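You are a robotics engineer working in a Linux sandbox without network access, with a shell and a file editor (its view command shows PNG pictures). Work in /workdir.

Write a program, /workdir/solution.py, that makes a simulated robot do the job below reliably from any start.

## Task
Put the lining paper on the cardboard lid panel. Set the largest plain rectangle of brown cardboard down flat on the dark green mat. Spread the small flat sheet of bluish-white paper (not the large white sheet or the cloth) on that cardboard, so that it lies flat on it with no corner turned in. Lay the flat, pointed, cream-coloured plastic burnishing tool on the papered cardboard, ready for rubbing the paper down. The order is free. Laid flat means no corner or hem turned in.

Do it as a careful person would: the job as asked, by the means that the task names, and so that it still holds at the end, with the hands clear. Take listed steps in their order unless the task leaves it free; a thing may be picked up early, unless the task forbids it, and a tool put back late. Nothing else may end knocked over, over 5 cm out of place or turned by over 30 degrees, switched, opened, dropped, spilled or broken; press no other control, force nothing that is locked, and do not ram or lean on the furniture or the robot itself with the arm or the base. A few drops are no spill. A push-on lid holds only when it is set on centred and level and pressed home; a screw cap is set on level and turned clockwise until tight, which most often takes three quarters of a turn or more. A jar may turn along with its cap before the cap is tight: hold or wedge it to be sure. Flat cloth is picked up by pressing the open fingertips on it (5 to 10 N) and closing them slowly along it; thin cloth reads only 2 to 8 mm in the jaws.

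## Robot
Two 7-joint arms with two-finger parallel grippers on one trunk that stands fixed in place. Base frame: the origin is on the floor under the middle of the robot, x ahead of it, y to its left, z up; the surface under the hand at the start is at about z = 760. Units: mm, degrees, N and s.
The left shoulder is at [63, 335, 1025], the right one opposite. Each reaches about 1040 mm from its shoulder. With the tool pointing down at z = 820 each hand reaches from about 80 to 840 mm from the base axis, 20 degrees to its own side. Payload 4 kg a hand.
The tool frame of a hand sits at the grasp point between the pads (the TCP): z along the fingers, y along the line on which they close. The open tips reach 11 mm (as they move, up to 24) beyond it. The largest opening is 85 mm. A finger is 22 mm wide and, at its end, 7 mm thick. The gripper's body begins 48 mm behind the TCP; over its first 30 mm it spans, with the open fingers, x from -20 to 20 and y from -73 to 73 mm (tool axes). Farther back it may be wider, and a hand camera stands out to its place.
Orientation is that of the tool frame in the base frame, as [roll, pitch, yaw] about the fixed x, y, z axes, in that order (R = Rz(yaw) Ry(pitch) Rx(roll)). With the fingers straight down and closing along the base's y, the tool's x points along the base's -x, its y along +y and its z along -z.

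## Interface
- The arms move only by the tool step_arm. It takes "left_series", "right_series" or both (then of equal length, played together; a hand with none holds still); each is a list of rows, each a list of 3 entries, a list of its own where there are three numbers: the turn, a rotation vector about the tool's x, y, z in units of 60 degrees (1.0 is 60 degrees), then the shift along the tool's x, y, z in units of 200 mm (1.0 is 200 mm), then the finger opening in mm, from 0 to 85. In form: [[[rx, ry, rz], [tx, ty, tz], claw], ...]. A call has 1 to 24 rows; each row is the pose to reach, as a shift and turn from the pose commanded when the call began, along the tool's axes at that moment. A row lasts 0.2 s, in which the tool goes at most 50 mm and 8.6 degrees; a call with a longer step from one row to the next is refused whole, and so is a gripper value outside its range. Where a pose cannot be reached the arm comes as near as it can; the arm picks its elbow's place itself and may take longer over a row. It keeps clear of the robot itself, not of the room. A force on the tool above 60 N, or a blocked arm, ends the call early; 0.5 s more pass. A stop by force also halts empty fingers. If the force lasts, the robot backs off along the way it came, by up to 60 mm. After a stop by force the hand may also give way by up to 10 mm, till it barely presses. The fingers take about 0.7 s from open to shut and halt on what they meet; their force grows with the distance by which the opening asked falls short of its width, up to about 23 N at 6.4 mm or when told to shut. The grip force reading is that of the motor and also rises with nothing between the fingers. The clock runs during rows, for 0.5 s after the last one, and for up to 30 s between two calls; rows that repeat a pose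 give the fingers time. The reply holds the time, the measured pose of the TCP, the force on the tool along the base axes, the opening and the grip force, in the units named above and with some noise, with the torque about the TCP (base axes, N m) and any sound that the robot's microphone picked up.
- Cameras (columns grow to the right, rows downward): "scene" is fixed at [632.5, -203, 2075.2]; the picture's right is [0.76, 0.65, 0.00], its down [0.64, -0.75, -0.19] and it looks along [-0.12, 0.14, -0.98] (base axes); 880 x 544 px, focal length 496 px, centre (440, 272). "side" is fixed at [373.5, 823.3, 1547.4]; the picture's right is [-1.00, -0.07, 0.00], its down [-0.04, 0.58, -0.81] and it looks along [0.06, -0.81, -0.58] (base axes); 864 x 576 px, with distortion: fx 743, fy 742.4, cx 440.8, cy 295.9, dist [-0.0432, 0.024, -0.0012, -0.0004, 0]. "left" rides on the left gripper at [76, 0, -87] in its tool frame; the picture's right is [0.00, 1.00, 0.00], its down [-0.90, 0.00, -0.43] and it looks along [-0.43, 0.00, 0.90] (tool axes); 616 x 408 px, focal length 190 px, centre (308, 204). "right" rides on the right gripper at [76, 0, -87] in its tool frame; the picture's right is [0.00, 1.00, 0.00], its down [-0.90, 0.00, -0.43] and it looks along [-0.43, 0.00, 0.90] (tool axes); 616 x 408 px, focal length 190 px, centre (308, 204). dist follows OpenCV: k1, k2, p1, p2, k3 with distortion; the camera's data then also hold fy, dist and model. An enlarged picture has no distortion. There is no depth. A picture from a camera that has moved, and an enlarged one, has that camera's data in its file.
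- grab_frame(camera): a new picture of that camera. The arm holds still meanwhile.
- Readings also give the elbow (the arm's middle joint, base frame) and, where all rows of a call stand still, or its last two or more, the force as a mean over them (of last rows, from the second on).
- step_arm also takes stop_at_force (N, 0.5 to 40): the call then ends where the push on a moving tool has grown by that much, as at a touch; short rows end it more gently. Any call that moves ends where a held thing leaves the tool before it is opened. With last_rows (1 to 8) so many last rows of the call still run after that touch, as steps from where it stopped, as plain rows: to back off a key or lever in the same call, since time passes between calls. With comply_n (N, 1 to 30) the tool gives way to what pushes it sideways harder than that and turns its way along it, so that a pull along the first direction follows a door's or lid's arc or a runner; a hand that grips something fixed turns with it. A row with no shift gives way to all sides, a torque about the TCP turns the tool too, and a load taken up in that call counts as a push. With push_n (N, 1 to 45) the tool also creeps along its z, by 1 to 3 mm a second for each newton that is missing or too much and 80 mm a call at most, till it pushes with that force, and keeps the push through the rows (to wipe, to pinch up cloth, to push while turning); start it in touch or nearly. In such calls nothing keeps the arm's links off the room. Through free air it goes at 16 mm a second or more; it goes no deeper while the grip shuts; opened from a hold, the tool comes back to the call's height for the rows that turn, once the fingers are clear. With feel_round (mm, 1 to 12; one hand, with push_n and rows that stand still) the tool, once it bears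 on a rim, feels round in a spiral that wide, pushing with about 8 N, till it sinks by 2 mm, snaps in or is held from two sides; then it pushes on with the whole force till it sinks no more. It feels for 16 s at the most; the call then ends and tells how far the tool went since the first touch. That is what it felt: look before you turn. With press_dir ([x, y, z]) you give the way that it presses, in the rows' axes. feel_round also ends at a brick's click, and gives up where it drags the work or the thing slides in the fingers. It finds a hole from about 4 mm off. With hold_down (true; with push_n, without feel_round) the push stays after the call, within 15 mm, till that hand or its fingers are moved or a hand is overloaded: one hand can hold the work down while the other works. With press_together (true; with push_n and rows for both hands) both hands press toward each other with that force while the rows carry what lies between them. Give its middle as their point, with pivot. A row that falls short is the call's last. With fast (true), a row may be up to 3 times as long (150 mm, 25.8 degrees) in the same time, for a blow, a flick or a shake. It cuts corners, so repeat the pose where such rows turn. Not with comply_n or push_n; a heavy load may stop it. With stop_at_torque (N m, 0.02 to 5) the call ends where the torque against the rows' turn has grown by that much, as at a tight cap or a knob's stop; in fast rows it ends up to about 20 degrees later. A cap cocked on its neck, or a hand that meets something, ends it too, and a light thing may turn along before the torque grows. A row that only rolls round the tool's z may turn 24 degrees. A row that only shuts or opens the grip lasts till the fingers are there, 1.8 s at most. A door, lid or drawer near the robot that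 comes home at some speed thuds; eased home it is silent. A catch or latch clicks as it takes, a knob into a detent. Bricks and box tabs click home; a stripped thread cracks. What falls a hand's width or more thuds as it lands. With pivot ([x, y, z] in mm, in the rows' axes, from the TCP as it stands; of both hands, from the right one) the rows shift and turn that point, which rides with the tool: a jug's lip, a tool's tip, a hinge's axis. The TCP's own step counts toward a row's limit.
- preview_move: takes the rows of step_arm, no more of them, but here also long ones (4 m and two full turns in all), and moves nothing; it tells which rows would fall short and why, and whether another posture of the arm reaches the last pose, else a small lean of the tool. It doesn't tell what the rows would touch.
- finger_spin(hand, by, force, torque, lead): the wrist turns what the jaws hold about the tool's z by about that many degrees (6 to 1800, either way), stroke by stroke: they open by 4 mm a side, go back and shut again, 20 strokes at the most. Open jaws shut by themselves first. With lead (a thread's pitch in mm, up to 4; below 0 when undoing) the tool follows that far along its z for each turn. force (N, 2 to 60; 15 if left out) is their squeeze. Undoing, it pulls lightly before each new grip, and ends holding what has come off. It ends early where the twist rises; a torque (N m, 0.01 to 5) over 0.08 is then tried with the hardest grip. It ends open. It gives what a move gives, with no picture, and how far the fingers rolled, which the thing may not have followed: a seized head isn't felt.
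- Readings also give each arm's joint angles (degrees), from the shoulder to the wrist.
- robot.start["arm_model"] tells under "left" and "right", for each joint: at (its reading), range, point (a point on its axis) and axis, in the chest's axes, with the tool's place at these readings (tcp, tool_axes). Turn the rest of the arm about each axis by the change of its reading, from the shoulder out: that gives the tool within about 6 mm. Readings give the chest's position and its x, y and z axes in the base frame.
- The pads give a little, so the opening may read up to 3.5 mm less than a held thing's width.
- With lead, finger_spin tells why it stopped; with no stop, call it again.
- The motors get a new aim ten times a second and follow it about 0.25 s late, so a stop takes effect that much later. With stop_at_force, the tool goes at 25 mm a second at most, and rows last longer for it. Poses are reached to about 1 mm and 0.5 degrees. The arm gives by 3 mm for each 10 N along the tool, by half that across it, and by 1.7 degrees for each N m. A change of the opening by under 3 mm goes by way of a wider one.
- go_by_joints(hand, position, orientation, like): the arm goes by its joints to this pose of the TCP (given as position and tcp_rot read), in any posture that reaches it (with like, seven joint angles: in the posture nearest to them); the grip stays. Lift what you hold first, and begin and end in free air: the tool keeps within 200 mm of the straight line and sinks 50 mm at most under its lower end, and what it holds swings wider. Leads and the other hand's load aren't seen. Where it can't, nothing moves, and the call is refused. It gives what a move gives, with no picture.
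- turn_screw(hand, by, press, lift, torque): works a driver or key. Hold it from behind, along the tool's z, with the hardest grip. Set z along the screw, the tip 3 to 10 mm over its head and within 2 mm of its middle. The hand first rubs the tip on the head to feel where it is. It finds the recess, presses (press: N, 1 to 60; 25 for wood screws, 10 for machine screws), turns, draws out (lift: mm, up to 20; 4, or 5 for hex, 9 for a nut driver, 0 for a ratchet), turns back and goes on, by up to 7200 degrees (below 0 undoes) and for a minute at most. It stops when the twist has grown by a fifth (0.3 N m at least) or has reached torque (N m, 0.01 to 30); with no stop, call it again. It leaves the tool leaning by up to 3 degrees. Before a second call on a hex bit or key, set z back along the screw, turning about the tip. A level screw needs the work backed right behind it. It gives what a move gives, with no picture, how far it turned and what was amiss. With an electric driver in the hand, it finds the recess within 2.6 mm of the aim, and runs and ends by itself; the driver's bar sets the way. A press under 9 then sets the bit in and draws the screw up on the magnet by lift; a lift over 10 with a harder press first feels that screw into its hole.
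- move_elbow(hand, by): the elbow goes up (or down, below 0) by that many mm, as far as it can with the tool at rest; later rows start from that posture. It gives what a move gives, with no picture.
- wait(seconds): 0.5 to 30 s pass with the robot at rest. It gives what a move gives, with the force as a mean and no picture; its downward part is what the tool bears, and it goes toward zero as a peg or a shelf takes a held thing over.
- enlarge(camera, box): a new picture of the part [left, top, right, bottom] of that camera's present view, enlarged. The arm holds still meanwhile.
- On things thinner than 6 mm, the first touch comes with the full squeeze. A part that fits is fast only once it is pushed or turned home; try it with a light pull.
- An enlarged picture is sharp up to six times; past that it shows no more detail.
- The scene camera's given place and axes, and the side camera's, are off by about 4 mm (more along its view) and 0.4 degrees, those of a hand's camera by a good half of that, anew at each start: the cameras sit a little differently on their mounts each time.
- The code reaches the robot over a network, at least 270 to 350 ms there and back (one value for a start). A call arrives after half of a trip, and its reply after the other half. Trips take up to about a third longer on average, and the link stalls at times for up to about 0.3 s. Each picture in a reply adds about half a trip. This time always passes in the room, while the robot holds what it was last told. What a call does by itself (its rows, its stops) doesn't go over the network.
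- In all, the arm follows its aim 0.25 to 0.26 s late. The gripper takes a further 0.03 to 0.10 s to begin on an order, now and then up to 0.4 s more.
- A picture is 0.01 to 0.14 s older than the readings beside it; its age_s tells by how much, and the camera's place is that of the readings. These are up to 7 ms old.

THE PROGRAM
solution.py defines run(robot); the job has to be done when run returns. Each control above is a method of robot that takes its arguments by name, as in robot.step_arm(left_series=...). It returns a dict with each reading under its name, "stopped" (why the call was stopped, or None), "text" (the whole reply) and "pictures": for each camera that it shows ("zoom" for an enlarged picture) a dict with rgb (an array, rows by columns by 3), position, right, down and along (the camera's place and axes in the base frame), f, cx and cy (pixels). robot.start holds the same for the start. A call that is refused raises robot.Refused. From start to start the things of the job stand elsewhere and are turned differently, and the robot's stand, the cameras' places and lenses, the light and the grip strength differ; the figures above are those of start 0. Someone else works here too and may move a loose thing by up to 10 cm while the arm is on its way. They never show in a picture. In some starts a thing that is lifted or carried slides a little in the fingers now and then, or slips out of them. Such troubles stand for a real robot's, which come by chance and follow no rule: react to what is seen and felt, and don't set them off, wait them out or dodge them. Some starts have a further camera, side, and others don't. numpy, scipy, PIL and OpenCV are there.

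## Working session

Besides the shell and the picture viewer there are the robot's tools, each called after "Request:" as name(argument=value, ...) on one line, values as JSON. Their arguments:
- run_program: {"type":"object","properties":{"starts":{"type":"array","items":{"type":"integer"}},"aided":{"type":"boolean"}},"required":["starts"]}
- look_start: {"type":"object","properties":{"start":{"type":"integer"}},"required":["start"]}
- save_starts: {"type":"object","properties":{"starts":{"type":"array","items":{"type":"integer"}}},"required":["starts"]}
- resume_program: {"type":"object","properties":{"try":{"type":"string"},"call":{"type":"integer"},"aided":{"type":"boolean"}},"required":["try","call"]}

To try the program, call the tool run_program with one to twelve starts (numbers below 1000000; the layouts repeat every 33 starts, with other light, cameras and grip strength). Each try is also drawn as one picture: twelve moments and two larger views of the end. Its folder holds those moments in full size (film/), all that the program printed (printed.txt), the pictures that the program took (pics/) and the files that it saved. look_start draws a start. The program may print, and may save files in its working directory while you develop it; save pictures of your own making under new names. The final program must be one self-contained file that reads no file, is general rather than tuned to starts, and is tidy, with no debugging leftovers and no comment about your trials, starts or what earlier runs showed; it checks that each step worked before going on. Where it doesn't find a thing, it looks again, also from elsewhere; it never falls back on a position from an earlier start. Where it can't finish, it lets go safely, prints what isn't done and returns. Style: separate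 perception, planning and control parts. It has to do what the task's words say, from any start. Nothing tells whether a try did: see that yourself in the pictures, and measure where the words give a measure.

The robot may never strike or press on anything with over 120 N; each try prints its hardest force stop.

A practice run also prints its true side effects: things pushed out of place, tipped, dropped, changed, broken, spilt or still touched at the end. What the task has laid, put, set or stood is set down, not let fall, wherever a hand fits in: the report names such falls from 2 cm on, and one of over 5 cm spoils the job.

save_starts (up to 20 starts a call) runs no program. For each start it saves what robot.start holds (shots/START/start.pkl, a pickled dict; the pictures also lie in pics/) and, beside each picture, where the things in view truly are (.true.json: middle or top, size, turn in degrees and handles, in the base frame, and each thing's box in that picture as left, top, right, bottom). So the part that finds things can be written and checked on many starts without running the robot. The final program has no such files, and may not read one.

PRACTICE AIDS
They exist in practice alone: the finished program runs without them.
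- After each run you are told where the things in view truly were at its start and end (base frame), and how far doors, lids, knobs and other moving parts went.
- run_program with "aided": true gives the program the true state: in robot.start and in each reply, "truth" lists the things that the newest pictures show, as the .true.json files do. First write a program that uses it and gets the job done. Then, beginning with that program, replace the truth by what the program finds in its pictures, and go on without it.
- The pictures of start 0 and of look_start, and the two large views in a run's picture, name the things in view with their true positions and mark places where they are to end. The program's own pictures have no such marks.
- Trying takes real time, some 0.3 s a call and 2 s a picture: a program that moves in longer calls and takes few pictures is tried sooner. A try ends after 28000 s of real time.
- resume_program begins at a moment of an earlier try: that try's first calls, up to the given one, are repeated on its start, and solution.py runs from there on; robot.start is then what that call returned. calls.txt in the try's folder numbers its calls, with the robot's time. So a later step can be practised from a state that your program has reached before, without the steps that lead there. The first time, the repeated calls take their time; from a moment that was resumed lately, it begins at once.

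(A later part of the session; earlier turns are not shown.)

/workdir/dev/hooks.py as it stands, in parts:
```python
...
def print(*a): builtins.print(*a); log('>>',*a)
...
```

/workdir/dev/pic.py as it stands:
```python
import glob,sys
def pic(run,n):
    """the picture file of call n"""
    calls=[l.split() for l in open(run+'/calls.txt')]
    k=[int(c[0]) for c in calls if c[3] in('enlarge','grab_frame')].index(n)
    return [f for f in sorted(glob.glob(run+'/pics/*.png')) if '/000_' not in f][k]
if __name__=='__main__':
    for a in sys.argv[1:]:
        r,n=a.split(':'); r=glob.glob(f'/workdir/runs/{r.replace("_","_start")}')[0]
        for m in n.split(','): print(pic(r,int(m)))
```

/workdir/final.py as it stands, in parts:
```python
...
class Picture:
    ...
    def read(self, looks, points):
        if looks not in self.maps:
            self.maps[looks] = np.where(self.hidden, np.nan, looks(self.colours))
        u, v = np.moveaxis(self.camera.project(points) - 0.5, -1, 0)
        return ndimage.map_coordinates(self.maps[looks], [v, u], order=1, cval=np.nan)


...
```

View /workdir/runs/020_start128/film.png

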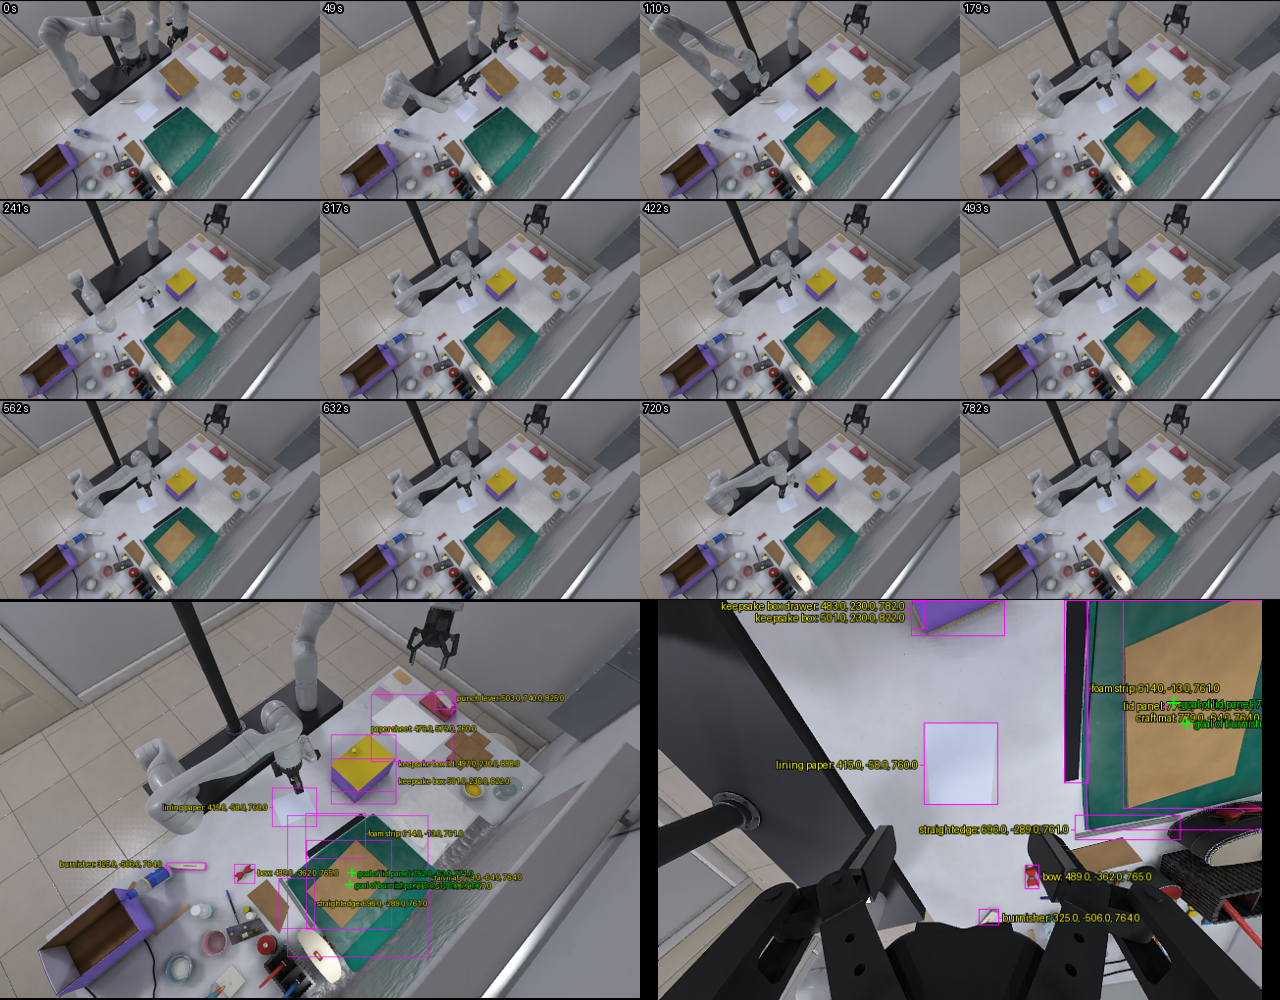

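```bash
cd /workdir && python3 - <<'E'
import sys,json; sys.path[:0]=['/workdir/dev']
from pic import pic
run='/workdir/runs/020_start128'
for l in open(run+'/calls.txt').read().splitlines()[40:135]:
    c=l.split(); print(c[0],c[1],c[3][:4],pic(run,int(c[0]))[-13:-4].strip('/') if c[3] in('enlarge','grab_frame') else '',end='|')
E
ls runs/020_start128/film
```

```text
41 78.5 step |42 80.3 step |43 83.0 step |44 84.9 step |45 88.5 go_b |46 94.8 go_b |47 97.2 step |48 97.6 enla 061_zoom|49 98.3 enla 062_zoom|50 99.6 step |51 101.6 step |52 102.0 enla 066_zoom|53 102.6 grab 067_right|54 103.1 grab 068_left|55 103.7 grab 069_scene|56 104.4 enla 070_zoom|57 107.5 step |58 107.8 enla 072_zoom|59 108.6 grab 073_right|60 109.2 grab 074_left|61 109.7 grab 076_scene|62 110.3 prev |63 116.0 step |64 116.4 enla 080_zoom|65 119.3 step |66 119.6 enla 082_zoom|67 121.3 step |68 123.5 step |69 124.6 step |70 126.3 step |71 129.0 step |72 135.0 step |73 136.8 step |74 140.0 step |75 143.3 step |76 144.4 step |77 145.6 step |78 147.8 step |79 151.1 step |80 151.5 enla 100_zoom|81 152.9 step |82 156.3 step |83 156.7 enla 103_zoom|84 157.3 grab 104_right|85 157.9 grab 105_left|86 158.4 grab 106_scene|87 159.1 enla 107_zoom|88 159.8 enla 108_zoom|89 162.9 step |90 163.3 enla 110_zoom|91 166.4 step |92 169.3 step |93 170.5 step |94 172.6 step |95 176.6 step |96 178.2 step |97 179.3 step |98 179.6 grab 121_right|99 180.2 grab 122_left|100 180.7 grab 123_scene|101 181.5 enla 124_zoom|102 182.2 enla 125_zoom|103 183.9 enla 126_zoom|104 184.9 enla 127_zoom|105 187.4 enla 128_zoom|106 188.1 enla 129_zoom|107 188.8 enla 130_zoom|108 190.3 step |109 192.4 step |110 192.8 enla 134_zoom|111 193.4 grab 135_right|112 193.9 grab 136_left|113 194.5 grab 137_scene|114 195.1 enla 138_zoom|115 195.8 enla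 139_zoom|116 196.5 enla 140_zoom|117 199.0 step |118 199.3 enla 142_zoom|119 202.4 step |120 205.3 step |121 206.6 step |122 207.7 step |123 210.8 step |124 212.3 step |125 213.3 step |126 213.7 grab 152_right|127 214.2 grab 153_left|128 214.8 grab 154_scene|129 215.5 enla 155_zoom|130 216.1 enla 156_zoom|131 217.5 enla 157_zoom|132 218.6 enla 158_zoom|133 221.0 enla 159_zoom|134 221.7 enla 160_zoom|135 222.4 enla 161_zoom|00_0s.png
01_49s.png
02_110s.png
03_179s.png
04_241s.png
05_317s.png
06_422s.png
07_493s.png
08_562s.png
09_632s.png
10_720s.png
11_782s.png
```

```bash
cd /workdir; wc -l src/*; cat src/a_head.py src/c_plan.py
```

```text
  120 src/a_head.py
  468 src/b_perc.py
  191 src/c_plan.py
  135 src/d_ctrl.py
  335 src/e_job.py
 1249 total
"""Set the lid panel on the mat, the lining paper on the panel and the burnisher on the paper.

The right hand does the work; the left hand and the scene camera only watch.
Lengths are in mm, angles in degrees and forces in N, all in the base frame.
"""

from collections import namedtuple

import cv2
import numpy as np
from numpy.lib.stride_tricks import sliding_window_view
from scipy import ndimage, sparse
from scipy.sparse.csgraph import dijkstra
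from scipy.spatial.transform import Rotation

TABLE_Z = 760.0
WORK_AREA = (150.0, 1080.0, -760.0, 640.0)      # x and y limits of what is searched
SHOULDER = {"left": np.array([63.0, 335.0, 1025.0]), "right": np.array([63.0, -335.0, 1025.0])}
WRIST_TO_TCP = 310.0
FINGER_HALF_WIDTH = 11.0
FINGER_THICKNESS = 7.0
UP = np.array([0.0, 0.0, 1.0])


class Trouble(Exception):
    """A step did not work; the hand must get clear and the scene be looked at again."""


# ======================================================================================
# Geometry
# ======================================================================================

def sin(angle):
    return np.sin(np.radians(angle))


def cos(angle):
    return np.cos(np.radians(angle))


def wrap(angle, period=360.0):
    return (angle + period / 2) % period - period / 2


def azimuth(vector):
    return float(np.degrees(np.arctan2(vector[1], vector[0])))


def unit(vectors):
    return vectors / np.linalg.norm(vectors, axis=-1, keepdims=True)


def yawed(angle):
    return Rotation.from_euler("z", angle, degrees=True).as_matrix()


class Pose:
    """A position p with axes R (as columns)."""

    def __init__(self, p, R=np.eye(3)):
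        self.p = np.array(p, float)
        self.R = np.array(R, float)

    def __matmul__(self, other):
        return Pose(self.p + self.R @ other.p, self.R @ other.R)

    def inverse(self):
        return Pose(-self.R.T @ self.p, self.R.T)

    def apply(self, points):
        return self.p + np.asarray(points, float) @ self.R.T

    def shifted(self, shift):
        return Pose(self.p + shift, self.R)

    def turned(self, angle):
        """The pose turned about its own z."""
        return Pose(self.p, self.R @ yawed(angle))

    def facing(self, heading):
        """This pose or its half turn, whichever has its x nearer to the heading."""
        return self if abs(wrap(self.yaw - heading)) <= 90 else self.turned(180)

    def offset_to(self, other):
        """Distance and angle to another pose."""
        turn = Rotation.from_matrix(self.R.T @ other.R).magnitude()
        return np.linalg.norm(other.p - self.p), np.degrees(turn)

    def agrees_with(self, other, distance, angle):
        shift, turn = self.offset_to(other)
        return shift <= distance and turn <= angle

    def towards(self, other, share):
        turn = Rotation.from_matrix(self.R.T @ other.R).as_rotvec()
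        return Pose(self.p + share * (other.p - self.p),
                    self.R @ Rotation.from_rotvec(share * turn).as_matrix())

    @property
    def yaw(self):
        return azimuth(self.R[:, 0])


def downward(heading, lean=0.0):
    """Tool axes, fingers down and leaning to the heading, with the camera on that side."""
    return yawed(heading) @ np.array([[cos(lean), 0, sin(lean)], [0, -1, 0], [sin(lean), 0, -cos(lean)]])


def sideways(heading, pitch=0.0):
    """Tool axes, one finger above the other, pointing to the heading and pitched down."""
    return yawed(heading) @ np.array([[0, -sin(pitch), cos(pitch)], [-1, 0, 0], [0, -cos(pitch), -sin(pitch)]])


def wrist_of(tool):
    return tool.p - WRIST_TO_TCP * tool.R[:, 2]


def finger_reach(opening):
    """How far the fingertips, which swing on an arc, stand beyond the TCP."""
    return np.sqrt(57.5 ** 2 - (opening / 2 - 5.5) ** 2) - 33.0


# ======================================================================================
# Planning
#
# A "grip" is a frame on the long side of a sheet where the fingers take it:
# its x points into the sheet and its z is the sheet's normal.
# ======================================================================================

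BITE = {PANEL: 30.0, PAPER: 22.0}           # how far the fingertips reach in over a sheet
SCOOP_LIFT = {PANEL: 42.0, PAPER: 25.0}     # how high a side is lifted before the fingers close on it
OVERHANG = 52.0             # how far a sheet is slid out over the table's edge
SCOOP_GAP = 22.0            # from the table's edge to the middle of the finger that goes under it
SCOOP_Y = 200.0             # where along the edge the right wrist has room to scoop
DRAG_OPENING = 70.0
BURNISHER_OPENING = 50.0

Posture = namedtuple("Posture", "pose joints")
FINGERS_DOWN = Posture(Pose([417, -163, 989], downward(-20)), [25, 15, 0, 100, 0, 65, -45])
FINGERS_SIDEWAYS = Posture(Pose([701, -29, 1157], sideways(25, 5)), [25, 25, 0, 110, 0, -40, -90])
LEFT_HAND_POST = Pose([480, 480, 1180], downward(-55, 45))
LOOKOUTS = ([420, -400, TABLE_Z], [720, -100, TABLE_Z], [400, 0, TABLE_Z])


def posture_for(tool):
    return FINGERS_SIDEWAYS if abs(tool.R[2, 1]) > 0.5 else FINGERS_DOWN


def bearing(point, hand="right"):
    return azimuth(point - SHOULDER[hand])


def stretch(tool):
    return np.linalg.norm(wrist_of(tool) - SHOULDER["right"])


def within_reach(tool, hand="right"):
    """The pose shifted level until the wrist is neither cramped nor overstretched."""
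    arm = wrist_of(tool) - SHOULDER[hand]
    out = np.linalg.norm(arm[:2])
    nearest, farthest = (np.sqrt(max(length ** 2 - arm[2] ** 2, 170 ** 2)) for length in (320, 700))
    return tool.shifted((np.clip(out, nearest, farthest) / out - 1) * arm * [1, 1, 0])


def backed_off(tool, distance):
    return tool @ Pose([0, 0, -distance])


def viewpoint(target, distance=240.0, hand="right"):
    """A pose from which the hand's camera sees the target well."""
    lean = np.interp(np.linalg.norm((target - SHOULDER[hand])[:2]), [480, 700], [0, 25])
    return within_reach(backed_off(Pose(target, downward(bearing(target, hand), lean)), distance), hand)


def swing(start, goal, hand, roll_joint):
    """Waypoints between two fingers-down poses; the wrist goes straight and never winds up."""
    wrists = [wrist_of(tool) for tool in (start, goal)]
    bearings = [bearing(wrist, hand) for wrist in wrists]
    leans = [np.degrees(np.arcsin(tool.R[2, 0])) for tool in (start, goal)]
    twist = roll_joint if hand == "right" else -roll_joint
    twist += wrap(start.yaw - bearings[0] - twist)
    turn = wrap(goal.yaw - bearings[1]) - twist + wrap(bearings[1] - bearings[0])
    waypoints = []
    for share in np.linspace(0, 1, int(abs(turn) / 30) + 2)[1:]:
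        axes = downward(start.yaw + share * turn, leans[0] + share * (leans[1] - leans[0]))
        waypoints.append(Pose(wrists[0] + share * (wrists[1] - wrists[0]) + WRIST_TO_TCP * axes[:, 2], axes))
    return waypoints


def held_at(grip, offset, pitch):
    """The sideways tool pose with the TCP at an offset from the grip."""
    return grip @ Pose(offset, sideways(0, pitch))


def lower_finger_at(frame, offset, pitch, opening, bite=0.0):
    """The sideways tool pose that has the lower pad, so far behind its tip, at an offset in the frame."""
    return held_at(frame, offset, pitch) @ Pose([0, -opening / 2, bite - finger_reach(opening)])


def plan_panel_place(mat):
    """The place on the mat, with a good margin all round, that is nearest to the right shoulder."""
    offsets = grid_over((-90, 91, -70, 71), 3, 0).reshape(-1, 3)
    margins = MAT.depth_inside(mat, mat.apply(offsets[:, None] + PANEL.corners)).min(1)
    spots = mat.apply(offsets[margins > 27])
    return Pose(spots[np.linalg.norm(spots - SHOULDER["right"], axis=1).argmin()], mat.R)


def plan_raised_grip(panel):
    """A grip on the long side that faces the right arm, towards the end that stands highest."""
    sides = [panel @ Pose([0, -s * PANEL.half[1], 0], yawed(90 * s)) for s in (1, -1)]
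    side = min(sides, key=lambda grip: abs(wrap(grip.yaw - 45)))
    return max((side @ Pose([0, shift, 0]) for shift in (80, -80)), key=lambda grip: grip.p[2] - 0.03 * grip.p[0])


def plan_set_down(sheet, grip, goal, creep):
    """Where the grip must go for the sheet to come to lie at the goal; it creeps on as it is let go."""
    in_sheet = sheet.inverse() @ grip
    options = [goal.turned(angle) @ in_sheet @ Pose([-creep, 0, 0]) for angle in (0, 180)]
    return min(options, key=lambda option: abs(wrap(option.yaw - bearing(goal.p))))


def plan_overhang(thing, edge):
    """The pose in which a sheet sticks out over the table's edge, ready to be scooped up."""
    along = edge.inverse().apply([edge.p[0], SCOOP_Y + thing.half[1], TABLE_Z])[1]
    return edge @ Pose([thing.half[0] - OVERHANG, along, thing.thickness / 2])


def plan_scoop(thing, pose, edge):
    """The grip on the overhanging right side of a sheet, or None if the sheet does not lie ready."""
    sheet = edge.inverse() @ pose.facing(edge.yaw)
    corner = sheet.apply([-thing.half[0], -thing.half[1], 0])
    along = corner[1] + (-SCOOP_GAP - corner[0]) * sheet.R[1, 0] / sheet.R[0, 0]
    grip = edge @ Pose([-SCOOP_GAP, along, thing.thickness / 2], yawed(90))
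    ready = abs(corner[0] + OVERHANG) < 12 and abs(sheet.yaw) < 10 and abs(grip.p[1] - SCOOP_Y) < 35
    return grip if ready else None


def cheapest_path(cost, first, last):
    """The cells, as flat indices, of the cheapest way over a grid."""
    index = np.arange(cost.size).reshape(cost.shape)
    pairs = [(index[:, :-1], index[:, 1:], 1), (index[:-1], index[1:], 1),
             (index[:-1, :-1], index[1:, 1:], 2 ** 0.5), (index[:-1, 1:], index[1:, :-1], 2 ** 0.5)]
    a, b = (np.concatenate([pair[k].ravel() for pair in pairs]) for k in (0, 1))
    lengths = np.concatenate([np.full(cells.size, length) for cells, _, length in pairs])
    graph = sparse.csr_matrix((lengths * (cost.flat[a] + cost.flat[b]), (a, b)), shape=(cost.size,) * 2)
    _, onward = dijkstra(graph, directed=False, indices=index[last], return_predecessors=True)
    path = [index[first]]
    while onward[path[-1]] >= 0:
        path.append(onward[path[-1]])


def plan_route(table, thing, start, goal):
    """Poses in which a sheet slides round the clutter to the table's edge, turning where there is room."""
    start = start.facing(goal.yaw + 20)
    clearance = table.clearance()
    cost = 1 + (np.maximum(thing.radius + 25 - clearance, 0) / 10) ** 2 + 1000 * (table.inland < 72)
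    gate = goal.apply([max(78 - thing.half[0] + OVERHANG, 0), 0, 0])
    cells = cheapest_path(cost, table.cell_of(start.p), table.cell_of(gate))
    points = ndimage.gaussian_filter1d(table.points.reshape(-1, 3)[cells], 5, axis=0, mode="nearest")
    points[:, 2] = start.p[2]
    room = np.cumsum(np.clip(clearance.flat[cells] - thing.radius, 2, 30))
    yaws = start.yaw + wrap(goal.yaw - start.yaw) * room / room[-1]
    return [start] + [Pose(p, yawed(yaw)) for p, yaw in zip(points[3::3], yaws[3::3])] + [Pose(gate, goal.R), goal]


def fingertips_on(point, heading, lean, opening):
    """The fingers-down tool pose in which the fingertips just touch a point of a level surface."""
    return Pose(point, downward(heading, lean)) @ Pose([FINGER_HALF_WIDTH * (lean > 0), 0, -finger_reach(opening)])


def fingers_round(burnisher, heading, lean):
    """The tool pose with the open fingertips on the surface on either side of the burnisher's middle."""
    spot = burnisher.p + yawed(heading) @ [-2, 0, -BURNISHER.thickness / 2]
    return fingertips_on(spot, heading, lean, BURNISHER_OPENING)


def awkwardness(tool):
    """A cost that grows as a fingers-down pose nears the right arm's limits."""
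    twist = wrap(tool.yaw - bearing(wrist_of(tool)))
    return 2 * max(300 - stretch(tool), 0) + 5 * max(stretch(tool) - 705, 0) + max(abs(twist) - 140, 0)


def plan_burnisher_moves(burnisher, goal, table):
    """Pairs of tool poses to take the burnisher and to lay it at the goal, the best first."""
    clearance = table.clearance()
    moves = []
    for lean in (25, 35, 45):
        place = fingers_round(goal, goal.yaw, lean)
        for heading in (burnisher.yaw, burnisher.yaw + 180):
            pick = fingers_round(burnisher, heading, lean)
            under_hand = pick.apply([(76, 0, -87), (0, 0, -150), (0, 0, -WRIST_TO_TCP)])
            clutter = sum(max(60 - clearance[table.cell_of(point)], 0) for point in under_hand)
            moves.append((awkwardness(pick) + awkwardness(place) + 2 * lean + clutter / 3, pick, place))
    return [(pick, place) for _, pick, place in sorted(moves, key=lambda move: move[0])]


def plan_burnisher_place(paper):
    """Along that diagonal of the paper which points away from the right shoulder."""
    diagonals = [paper.turned(azimuth(corner)) for corner in PAPER.corners]
    return min(diagonals, key=lambda pose: abs(wrap(pose.yaw - bearing(paper.p))))


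def plan_parking(table):
    """A free place on the table from which the burnisher is easily taken again."""
    room = np.minimum(table.clearance(), table.inland)
    spots = [(room[i, j], table.points[i, j]) for i, j in np.argwhere(room > BURNISHER.radius) if i % 4 == j % 4 == 0]
    options = [(free, Pose(spot, yawed(heading))) for free, spot in spots for heading in range(-90, 91, 45)]
    if not options:
        raise Trouble("there is no free place for the burnisher")
    return min(options, key=lambda o: awkwardness(fingers_round(o[1], o[1].yaw, 25)) - min(o[0], 120))[1]
```

```bash
cd /workdir; cat src/d_ctrl.py src/e_job.py
```

```text
# ======================================================================================
# Control
# ======================================================================================

class Arm:
    """Moves one arm. A move that is stopped or falls short raises Trouble."""

    ROWS_PER_CALL = 24

    def __init__(self, robot, readings, hand):
        self.robot, self.readings, self.hand = robot, readings, hand
        self.asked_opening = min(self.opening, 85.0)

    def reading(self, name):
        return self.readings[f"{self.hand}_{name}"]

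    @property
    def pose(self):
        axes = Rotation.from_euler("xyz", self.reading("tcp_rot"), degrees=True).as_matrix()
        return Pose(self.reading("position"), axes)

    @property
    def opening(self):
        return self.reading("grip_width")

    @property
    def joint_points(self):
        return [SHOULDER[self.hand], np.array(self.reading("elbow")), wrist_of(self.pose), self.pose.p]

    @property
    def is_holding(self):
        return self.asked_opening == 0 and self.opening > 0.5

    def _call(self, control, **arguments):
        reply = control(**arguments)
        self.readings.update(reply)
        return reply["stopped"]

    def _rows(self, steps):
        """The (pose, opening) steps as rows from the present pose."""
        rows, turn, to_tool = [], np.zeros(3), self.pose.inverse()
        for pose, opening in steps:
            local = to_tool @ pose
            short = Rotation.from_matrix(local.R).as_rotvec(degrees=True)
            long = short * (1 - 360 / max(np.linalg.norm(short), 1e-6))
            turn = min((short, long), key=lambda option: np.linalg.norm(option - turn))
            rows.append([(turn / 60).tolist(), (local.p / 200).tolist(), float(opening)])
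        return {f"{self.hand}_series": rows}

    def _levelled(self, pose):
        return pose.shifted((self.pose.p[2] - pose.p[2]) * UP)

    def play(self, steps, **options):
        """Play (pose, opening) steps, a row each. Gives the reason for a stop, or None."""
        for first in range(0, len(steps), self.ROWS_PER_CALL):
            part = steps[first:first + self.ROWS_PER_CALL]
            if "push_n" in options:
                part = [(self._levelled(pose), opening) for pose, opening in part]
            self.asked_opening = part[-1][1]
            stopped = self._call(self.robot.step_arm, **self._rows(part), **options)
            if stopped:
                return stopped
        return None

    def _steps(self, waypoints, opening, step, turn):
        poses = [self.pose]
        for waypoint in waypoints:
            start = poses[-1]
            distance, angle = start.offset_to(waypoint)
            count = int(max(distance / step, angle / turn)) + 1
            poses += [start.towards(waypoint, (i + 1) / count) for i in range(count)]
        openings = np.linspace(self.asked_opening, self.asked_opening if opening is None else opening, len(poses))
        return list(zip(poses, openings))[1:]

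    def _check(self, stopped, goal):
        if stopped:
            raise Trouble(f"the {self.hand} hand was stopped: {stopped}")
        if not self.pose.agrees_with(goal, 12, 5):
            raise Trouble(f"the {self.hand} hand fell short of its goal")

    def move(self, *waypoints, opening=None, step=35, turn=6.5, **options):
        """Go through the waypoints in straight lines, by at most step and turn in a row."""
        self._check(self.play(self._steps(waypoints, opening, step, turn), **options), waypoints[-1])

    def shift(self, shift, **options):
        self.move(self.pose.shifted(shift), **options)

    def grip(self, opening):
        self.move(self.pose, self.pose, opening=opening)

    def touch_down(self, depth, force):
        """Sink slowly until something is met, by the depth at most. Tells whether it was."""
        held = self.is_holding
        stopped = self.play(self._steps([self.pose.shifted(-depth * UP)], None, 2, 5), stop_at_force=force)
        if held and stopped and "force" not in stopped:
            raise Trouble(f"the {self.hand} hand was stopped: {stopped}")
        return bool(stopped)

    def press_along(self, waypoints, force):
        """Press down and keep pressing, at whatever height, while following the waypoints."""
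        down = (self.pose.R.T @ -UP).tolist()
        self.move(self.pose, self.pose, push_n=force, press_dir=down)
        stopped = self.play(self._steps(waypoints, None, 18, 5), push_n=force, press_dir=down)
        self._check(stopped, self._levelled(waypoints[-1]))

    def _way_to(self, goal):
        if posture_for(goal) is FINGERS_SIDEWAYS:
            return [goal]
        return swing(self.pose, goal, self.hand, self.reading("joint angles")[6])

    def travel(self, goal, opening=None):
        """Go from one pose in free air to another, changing the arm's posture if need be."""
        if posture_for(goal) is not posture_for(self.pose):
            self.take_posture(posture_for(goal))
        self.move(*self._way_to(goal), opening=opening, step=30 if self.is_holding else 45, turn=7.5)

    def take_posture(self, posture):
        """The hand swings wide when it goes by its joints, so this is done high above the table."""
        present = posture_for(self.pose)
        self.move(*self._way_to(present.pose), step=45, turn=7.5)
        for pose, joints in (present, posture):
            if np.abs(np.subtract(self.reading("joint angles"), joints)).max() > 20:
                orientation = Rotation.from_matrix(pose.R).as_euler("xyz", degrees=True).tolist()
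                self._check(self._call(self.robot.go_by_joints, hand=self.hand, position=pose.p.tolist(),
                                       orientation=orientation, like=joints), pose)

    def can_reach(self, above, goal):
        """Whether the arm can travel to a pose and go on from there to the goal."""
        steps = [(pose, self.asked_opening) for pose in self._way_to(above) + [goal]]
        try:
            return "fall short" not in self.robot.preview_move(**self._rows(steps))["text"]
        except self.robot.Refused:
            return False


# ======================================================================================
# The job
# ======================================================================================

Step = namedtuple("Step", "is_done act words")


class Job:
    """Looks at what is still to be done, does the next step and looks again."""

    MOST_STEPS = 20

    def __init__(self, robot):
        readings = dict(robot.start)
        self.left, self.right = Arm(robot, readings, "left"), Arm(robot, readings, "right")
        self.scene = Scene(Eyes(robot, {"left": self.left, "right": self.right}))
        self.troubles = (Trouble, robot.Refused)
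        self.burnisher_was_set_down = True
        self.steps = [
            Step(self.panel_is_on_mat, self.set_panel_on_mat, "set the panel flat on the mat"),
            Step(self.paper_is_on_panel, self.spread_paper_on_panel, "spread the paper on the panel"),
            Step(self.burnisher_is_on_paper, self.lay_burnisher_on_paper, "lay the burnisher on the paper"),
        ]

    def do(self):
        to_do = self.steps
        for steps_left in reversed(range(self.MOST_STEPS + 1)):
            try:
                to_do = list(self.steps)
                while to_do and to_do[0].is_done():
                    to_do.pop(0)
                if not to_do:
                    print("Done: the panel is on the mat, the paper on the panel and the burnisher on the paper.")
                    return
                if steps_left:
                    to_do[0].act()
            except self.troubles as trouble:
                print(f"Trouble: {trouble}.")
                self.get_clear()
        print("Not done:", "; ".join(step.words for step in to_do))

    # ---- looking -----------------------------------------------------------------------

    def where(self, thing):
        """A thing's last known pose; if there is none it is searched for, from several places."""
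        for lookout in (None, *LOOKOUTS):
            if thing not in self.scene.poses:
                if lookout:
                    self.right.travel(viewpoint(np.array(lookout), 320), opening=85)
                self.scene.search()
        if thing not in self.scene.poses:
            raise Trouble(f"the {thing.name} is nowhere to be seen")
        return self.scene.poses[thing]

    def see(self, thing, cameras=("right",)):
        """Measure a thing afresh from where the hands are."""
        pose = self.scene.measure(thing, cameras)
        if pose is None:
            raise Trouble(f"the {thing.name} is not seen where it should be")
        return pose

    def last_look(self, thing, camera, known, tolerance):
        """Measure a thing just before it is touched. If it has moved far, the plan is void."""
        seen = self.see(thing, [camera]).facing(known.yaw)
        if not known.agrees_with(seen, tolerance, 10):
            raise Trouble(f"the {thing.name} has moved")
        return seen

    def inspect(self, *things):
        """Bring the right hand over the first of the things and measure them all."""
        self.right.travel(viewpoint(self.where(things[0]).p), opening=85)
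        for thing in sorted(things, key=STACK.index):
            if not any(self.scene.measure(thing, [camera]) for camera in self.scene.eyes.cameras):
                raise Trouble(f"the {thing.name} is not seen where it should be")

    def panel_is_on_mat(self):
        self.where(MAT)
        return not self.scene.is_raised(self.where(PANEL)) and self.scene.margin(PANEL, MAT) > 3

    def paper_is_on_panel(self):
        self.where(PAPER)
        return self.scene.margin(PAPER, PANEL) > 5 and not self.scene.paper_is_folded

    def burnisher_is_on_paper(self):
        self.where(BURNISHER)
        return self.burnisher_was_set_down and self.scene.margin(BURNISHER, PAPER) > -20

    # ---- the three steps ---------------------------------------------------------------

    def set_panel_on_mat(self):
        self.left.travel(LEFT_HAND_POST)
        self.inspect(MAT)
        goal = self.scene.resting(PANEL, plan_panel_place(self.where(MAT)))
        if self.scene.is_raised(self.where(PANEL)):
            self.lower_panel(*self.take_raised_panel(), goal)
        else:
            self.inspect(PANEL)
            if self.scene.lies_on(PANEL, MAT):
                self.slide(PANEL, [goal])
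            elif self.bring_to_edge(PANEL):
                self.lower_panel(*self.scoop_up(PANEL), goal)
        self.left.travel(LEFT_HAND_POST)
        self.inspect(PANEL, MAT)

    def spread_paper_on_panel(self):
        self.left.travel(LEFT_HAND_POST)
        self.inspect(PAPER)
        if self.scene.lies_on(PAPER, PANEL) and not self.scene.paper_is_folded:
            self.slide(PAPER, [self.where(PANEL)])
        elif self.bring_to_edge(PAPER):
            self.lay_paper(*self.scoop_up(PAPER), self.panel_place_now())
        else:
            return
        self.inspect(PAPER, PANEL)

    def lay_burnisher_on_paper(self):
        self.move_burnisher(plan_burnisher_place(self.where(PAPER)))
        self.inspect(BURNISHER, PAPER, PANEL)

    def panel_place_now(self):
        """The panel's close measurement, unless a look from afar shows it has been moved since."""
        known = self.where(PANEL)
        seen = self.scene.find_again(PANEL, ["left"])
        moved = seen and not known.agrees_with(seen.facing(known.yaw), 22, 5)
        self.scene.poses[PANEL] = seen if moved else known
        return self.scene.poses[PANEL]

    # ---- taking up and laying down sheets ----------------------------------------------

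    def check_hold(self, thing):
        if not self.right.is_holding:
            raise Trouble(f"the {thing.name} is not in the fingers")

    def take_raised_panel(self):
        """Take the panel by its side from the support it lies on. Gives its pose and the grip."""
        arm = self.right
        inset = BITE[PANEL] - finger_reach(PANEL.thickness)
        arm.travel(FINGERS_SIDEWAYS.pose, opening=40)
        self.left.travel(viewpoint(self.where(PANEL).p, 300, "left"))
        from_left = self.see(PANEL, ["left"])
        arm.move(held_at(plan_raised_grip(from_left), [-70, 0, 100], 0), step=45, turn=7.5)
        panel = self.scene.measure(PANEL, ["left", "right"]) or from_left
        grip = plan_raised_grip(panel)
        arm.move(held_at(grip, [-55, 0, 0], 0))
        self.last_look(PANEL, "left", from_left, 12)
        arm.move(held_at(grip, [inset, 0, 0], 0), step=5, stop_at_force=6)
        arm.grip(0)
        self.check_hold(PANEL)
        arm.shift(50 * UP, step=15)
        arm.move(held_at(Pose(grip.p, yawed(grip.yaw)), [inset - 60, 0, 60], 0), step=20)
        self.check_hold(PANEL)
        return panel, grip

    def lower_panel(self, panel, held_by, goal):
        """Carry the panel over, tilt it, stand its far side on the mat and ease the near side down."""
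        arm, pitch = self.right, 19
        grip = plan_set_down(panel, held_by, goal, creep=8)
        far_side = grip @ Pose([2 * PANEL.half[1], 0, 0])
        hold = Pose([0, 0, BITE[PANEL] - finger_reach(PANEL.thickness) - 2 * PANEL.half[1]])
        height = arm.pose.p[2] - grip.p[2]
        arm.move(held_at(far_side, [0, 0, height], 0) @ hold, step=25, turn=5)
        self.check_hold(PANEL)
        arm.move(held_at(far_side, [0, 0, 20], pitch) @ hold, step=20, turn=4)
        self.check_hold(PANEL)
        arm.touch_down(32, 1.5)
        self.slip_out(grip.shifted(-PANEL.thickness / 2 * UP), pitch, BITE[PANEL])
        self.scene.poses[PANEL] = goal

    def scoop_up(self, thing):
        """Put a finger under the overhanging side of a sheet and close on it, so nothing is creased."""
        arm, opening = self.right, 30
        sheet = self.where(thing)
        grip = plan_scoop(thing, sheet, self.scene.edge)
        arm.travel(held_at(grip, [-10, -82, 240], 10), opening=opening)
        arm.move(lower_finger_at(grip, [-12, 0, 40], 36, opening))
        arm.move(lower_finger_at(grip, [-12, 0, -12], 36, opening), step=6, stop_at_force=5)
        arm.move(lower_finger_at(grip, [16, 0, -12], 36, opening), step=6)
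        arm.move(lower_finger_at(grip, [BITE[thing], 0, SCOOP_LIFT[thing]], 15, opening), step=4, turn=2.5)
        arm.move(lower_finger_at(grip, [BITE[thing], 0, SCOOP_LIFT[thing]], 15, 0), opening=0, step=3)
        arm.grip(0)
        self.check_hold(thing)
        arm.shift(100 * UP, step=15)
        arm.move(held_at(grip, [15, -72, 260], 10), step=25)
        self.check_hold(thing)
        arm.move(held_at(grip @ Pose([-60, -322, 0], yawed(-45)), [0, 0, 260], 10), step=25)
        self.check_hold(thing)
        return sheet, grip

    def lay_paper(self, paper, held_by, panel):
        """Touch the hanging corner down beyond its place and draw the sheet back, which spreads it."""
        arm, goal = self.right, self.scene.resting(PAPER, panel)
        grip = plan_set_down(paper, held_by, goal, creep=5)
        arm.move(held_at(grip, [60, -45, 190], 15), step=25)
        self.check_hold(PAPER)
        arm.move(held_at(grip, [60, -45, 130], 15), step=20)
        arm.move(held_at(grip, [3, 0, 50], 22), step=8)
        self.slip_out(grip, 22, BITE[PAPER])
        self.scene.poses[PAPER] = goal

    def slip_out(self, surface, pitch, bite):
        """Open with the lower finger as a ramp, rest its tip on the surface and draw it away."""
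        arm, last_pitch, last_opening = self.right, 38, 40
        opening = arm.opening
        first = surface.inverse().apply(arm.pose.apply([0, opening / 2, finger_reach(opening) - bite]))
        last = [first[0] - 6, first[1], bite * sin(last_pitch) + FINGER_THICKNESS * cos(last_pitch) + 4]
        steps = []
        for share in np.linspace(0, 1, 13)[1:]:
            width = np.interp(share, [0, 0.67], [opening, last_opening])
            side = first + share * (last - first)
            steps.append((lower_finger_at(surface, side, pitch + share * (last_pitch - pitch), width, bite), width))
        arm.play(steps)
        arm.touch_down(10, 2)
        arm.move(arm.pose.shifted(2 * UP), arm.pose.shifted(surface.R @ [-34, 0, 2]), step=4)
        arm.move(Pose(arm.pose.p + surface.R @ [-30, 0, 170], sideways(surface.yaw, 20)))

    # ---- sliding sheets ----------------------------------------------------------------

    def drag(self, thing, route, hold):
        """Set the open fingertips on a sheet and slide it along; hold is the tool's pose on the sheet."""
        arm = self.right
        arm.travel(within_reach(backed_off(route[0] @ hold, 200)), opening=DRAG_OPENING)
        arm.move((self.last_look(thing, "right", route[0], 25) @ hold).shifted(14 * UP))
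        if not arm.touch_down(26, 2):
            raise Trouble("the fingertips met nothing")
        arm.press_along([pose @ hold for pose in route[1:]], 3)
        arm.shift(15 * UP, step=8)
        self.scene.poses[thing] = route[-1]

    def slide(self, thing, waypoints):
        """Slide a sheet that lies far out, with the fingers leaning."""
        start = self.where(thing)
        tool = fingertips_on(start.apply([0, 0, thing.thickness / 2]), bearing(start.p), 30, DRAG_OPENING)
        self.drag(thing, [start] + [pose.facing(start.yaw) for pose in waypoints], start.inverse() @ tool)
        self.right.move(within_reach(backed_off(self.right.pose, 200)))

    def bring_to_edge(self, thing):
        """Slide a sheet towards the table's edge. Tells whether it then lies ready to be scooped up."""
        scene = self.scene
        start = self.where(thing)
        if not plan_scoop(thing, start, scene.edge):
            table = scene.table_map()
            table.erase(thing, start)
            route = plan_route(table, thing, start, plan_overhang(thing, scene.edge))
            inward = max(OVERHANG + 36 - thing.half[0], 0)
            hold = fingertips_on([inward, 0, thing.thickness / 2], 0, 0, DRAG_OPENING)
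            too_far = sum(stretch(pose @ hold) > 700 for pose in route[:len(route) // 2])
            if self.burnisher_blocks(thing, route):
                self.park_burnisher(thing, route, table)
                return False
            if too_far:
                self.slide(thing, [Pose(pose.p, start.R) for pose in route[1:too_far + 3]])
                return False
            self.drag(thing, route, hold)
            self.right.shift(130 * UP, opening=85)
        scene.measure_edge("right", self.see(thing).p)
        self.right.shift(max(990 - self.right.pose.p[2], 0) * UP)
        return plan_scoop(thing, self.where(thing), scene.edge) is not None

    # ---- the burnisher -----------------------------------------------------------------

    def burnisher_blocks(self, thing, route):
        burnisher = self.scene.find_again(BURNISHER, self.scene.eyes.cameras)
        return bool(burnisher) and any(thing.depth_inside(pose, burnisher.apply(BURNISHER.rim)).max() > -10
                                       for pose in route)

    def park_burnisher(self, thing, route, table):
        table.erase(BURNISHER, self.where(BURNISHER))
        for pose in route:
            table.add(thing, pose)
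        self.move_burnisher(plan_parking(table))
        self.inspect(BURNISHER)

    def move_burnisher(self, goal):
        arm = self.right
        goal = self.scene.resting(BURNISHER, goal)
        self.inspect(BURNISHER)
        burnisher, table = self.where(BURNISHER), self.scene.table_map()
        table.erase(BURNISHER, burnisher)
        for pick, place in plan_burnisher_moves(burnisher, goal, table):
            above = within_reach(backed_off(pick, 230))
            if arm.can_reach(above, pick):
                break
        else:
            raise Trouble("the burnisher is out of reach")
        arm.travel(above, opening=BURNISHER_OPENING)
        hold = burnisher.inverse() @ pick
        for height in (55, 8):
            burnisher = self.last_look(BURNISHER, "right", burnisher, 25)
            arm.move((burnisher @ hold).shifted(height * UP), step=25)
        arm.touch_down(20, 2)
        arm.shift(3.5 * UP)
        arm.grip(0)
        self.burnisher_was_set_down = False
        self.check_hold(BURNISHER)
        arm.shift(200 * UP, step=25)
        self.check_hold(BURNISHER)
        arm.travel(within_reach(place.shifted(200 * UP)))
        self.check_hold(BURNISHER)
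        arm.move(place.shifted(22 * UP), step=25)
        arm.touch_down(30, 3)
        self.check_hold(BURNISHER)
        arm.shift(1 * UP)
        arm.grip(45)
        self.burnisher_was_set_down = True
        arm.move(arm.pose.shifted(25 * UP), within_reach(arm.pose.shifted(200 * UP)))
        self.scene.poses[BURNISHER] = goal

    # ---- after trouble -----------------------------------------------------------------

    def get_clear(self):
        """Put down whatever is held, raise the hand and forget where the things lay."""
        arm = self.right
        self.scene.poses.clear()
        try:
            if arm.is_holding:
                self.put_down_here()
            if arm.pose.p[2] < 960:
                back = backed_off(arm.pose, 40)
                arm.move(back, within_reach(back.shifted((1000 - back.p[2]) * UP)), step=25)
            arm.grip(85)
            self.left.travel(LEFT_HAND_POST)
        except self.troubles as trouble:
            print(f"Trouble while getting clear: {trouble}.")

    def put_down_here(self):
        arm = self.right
        if posture_for(arm.pose) is FINGERS_SIDEWAYS:
            arm.move(Pose(arm.pose.p, sideways(azimuth(arm.pose.R[:, 2]), 22)))
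        arm.touch_down(arm.pose.p[2] - TABLE_Z, 3)
        arm.grip(45)


def run(robot):
    Job(robot).do()
```

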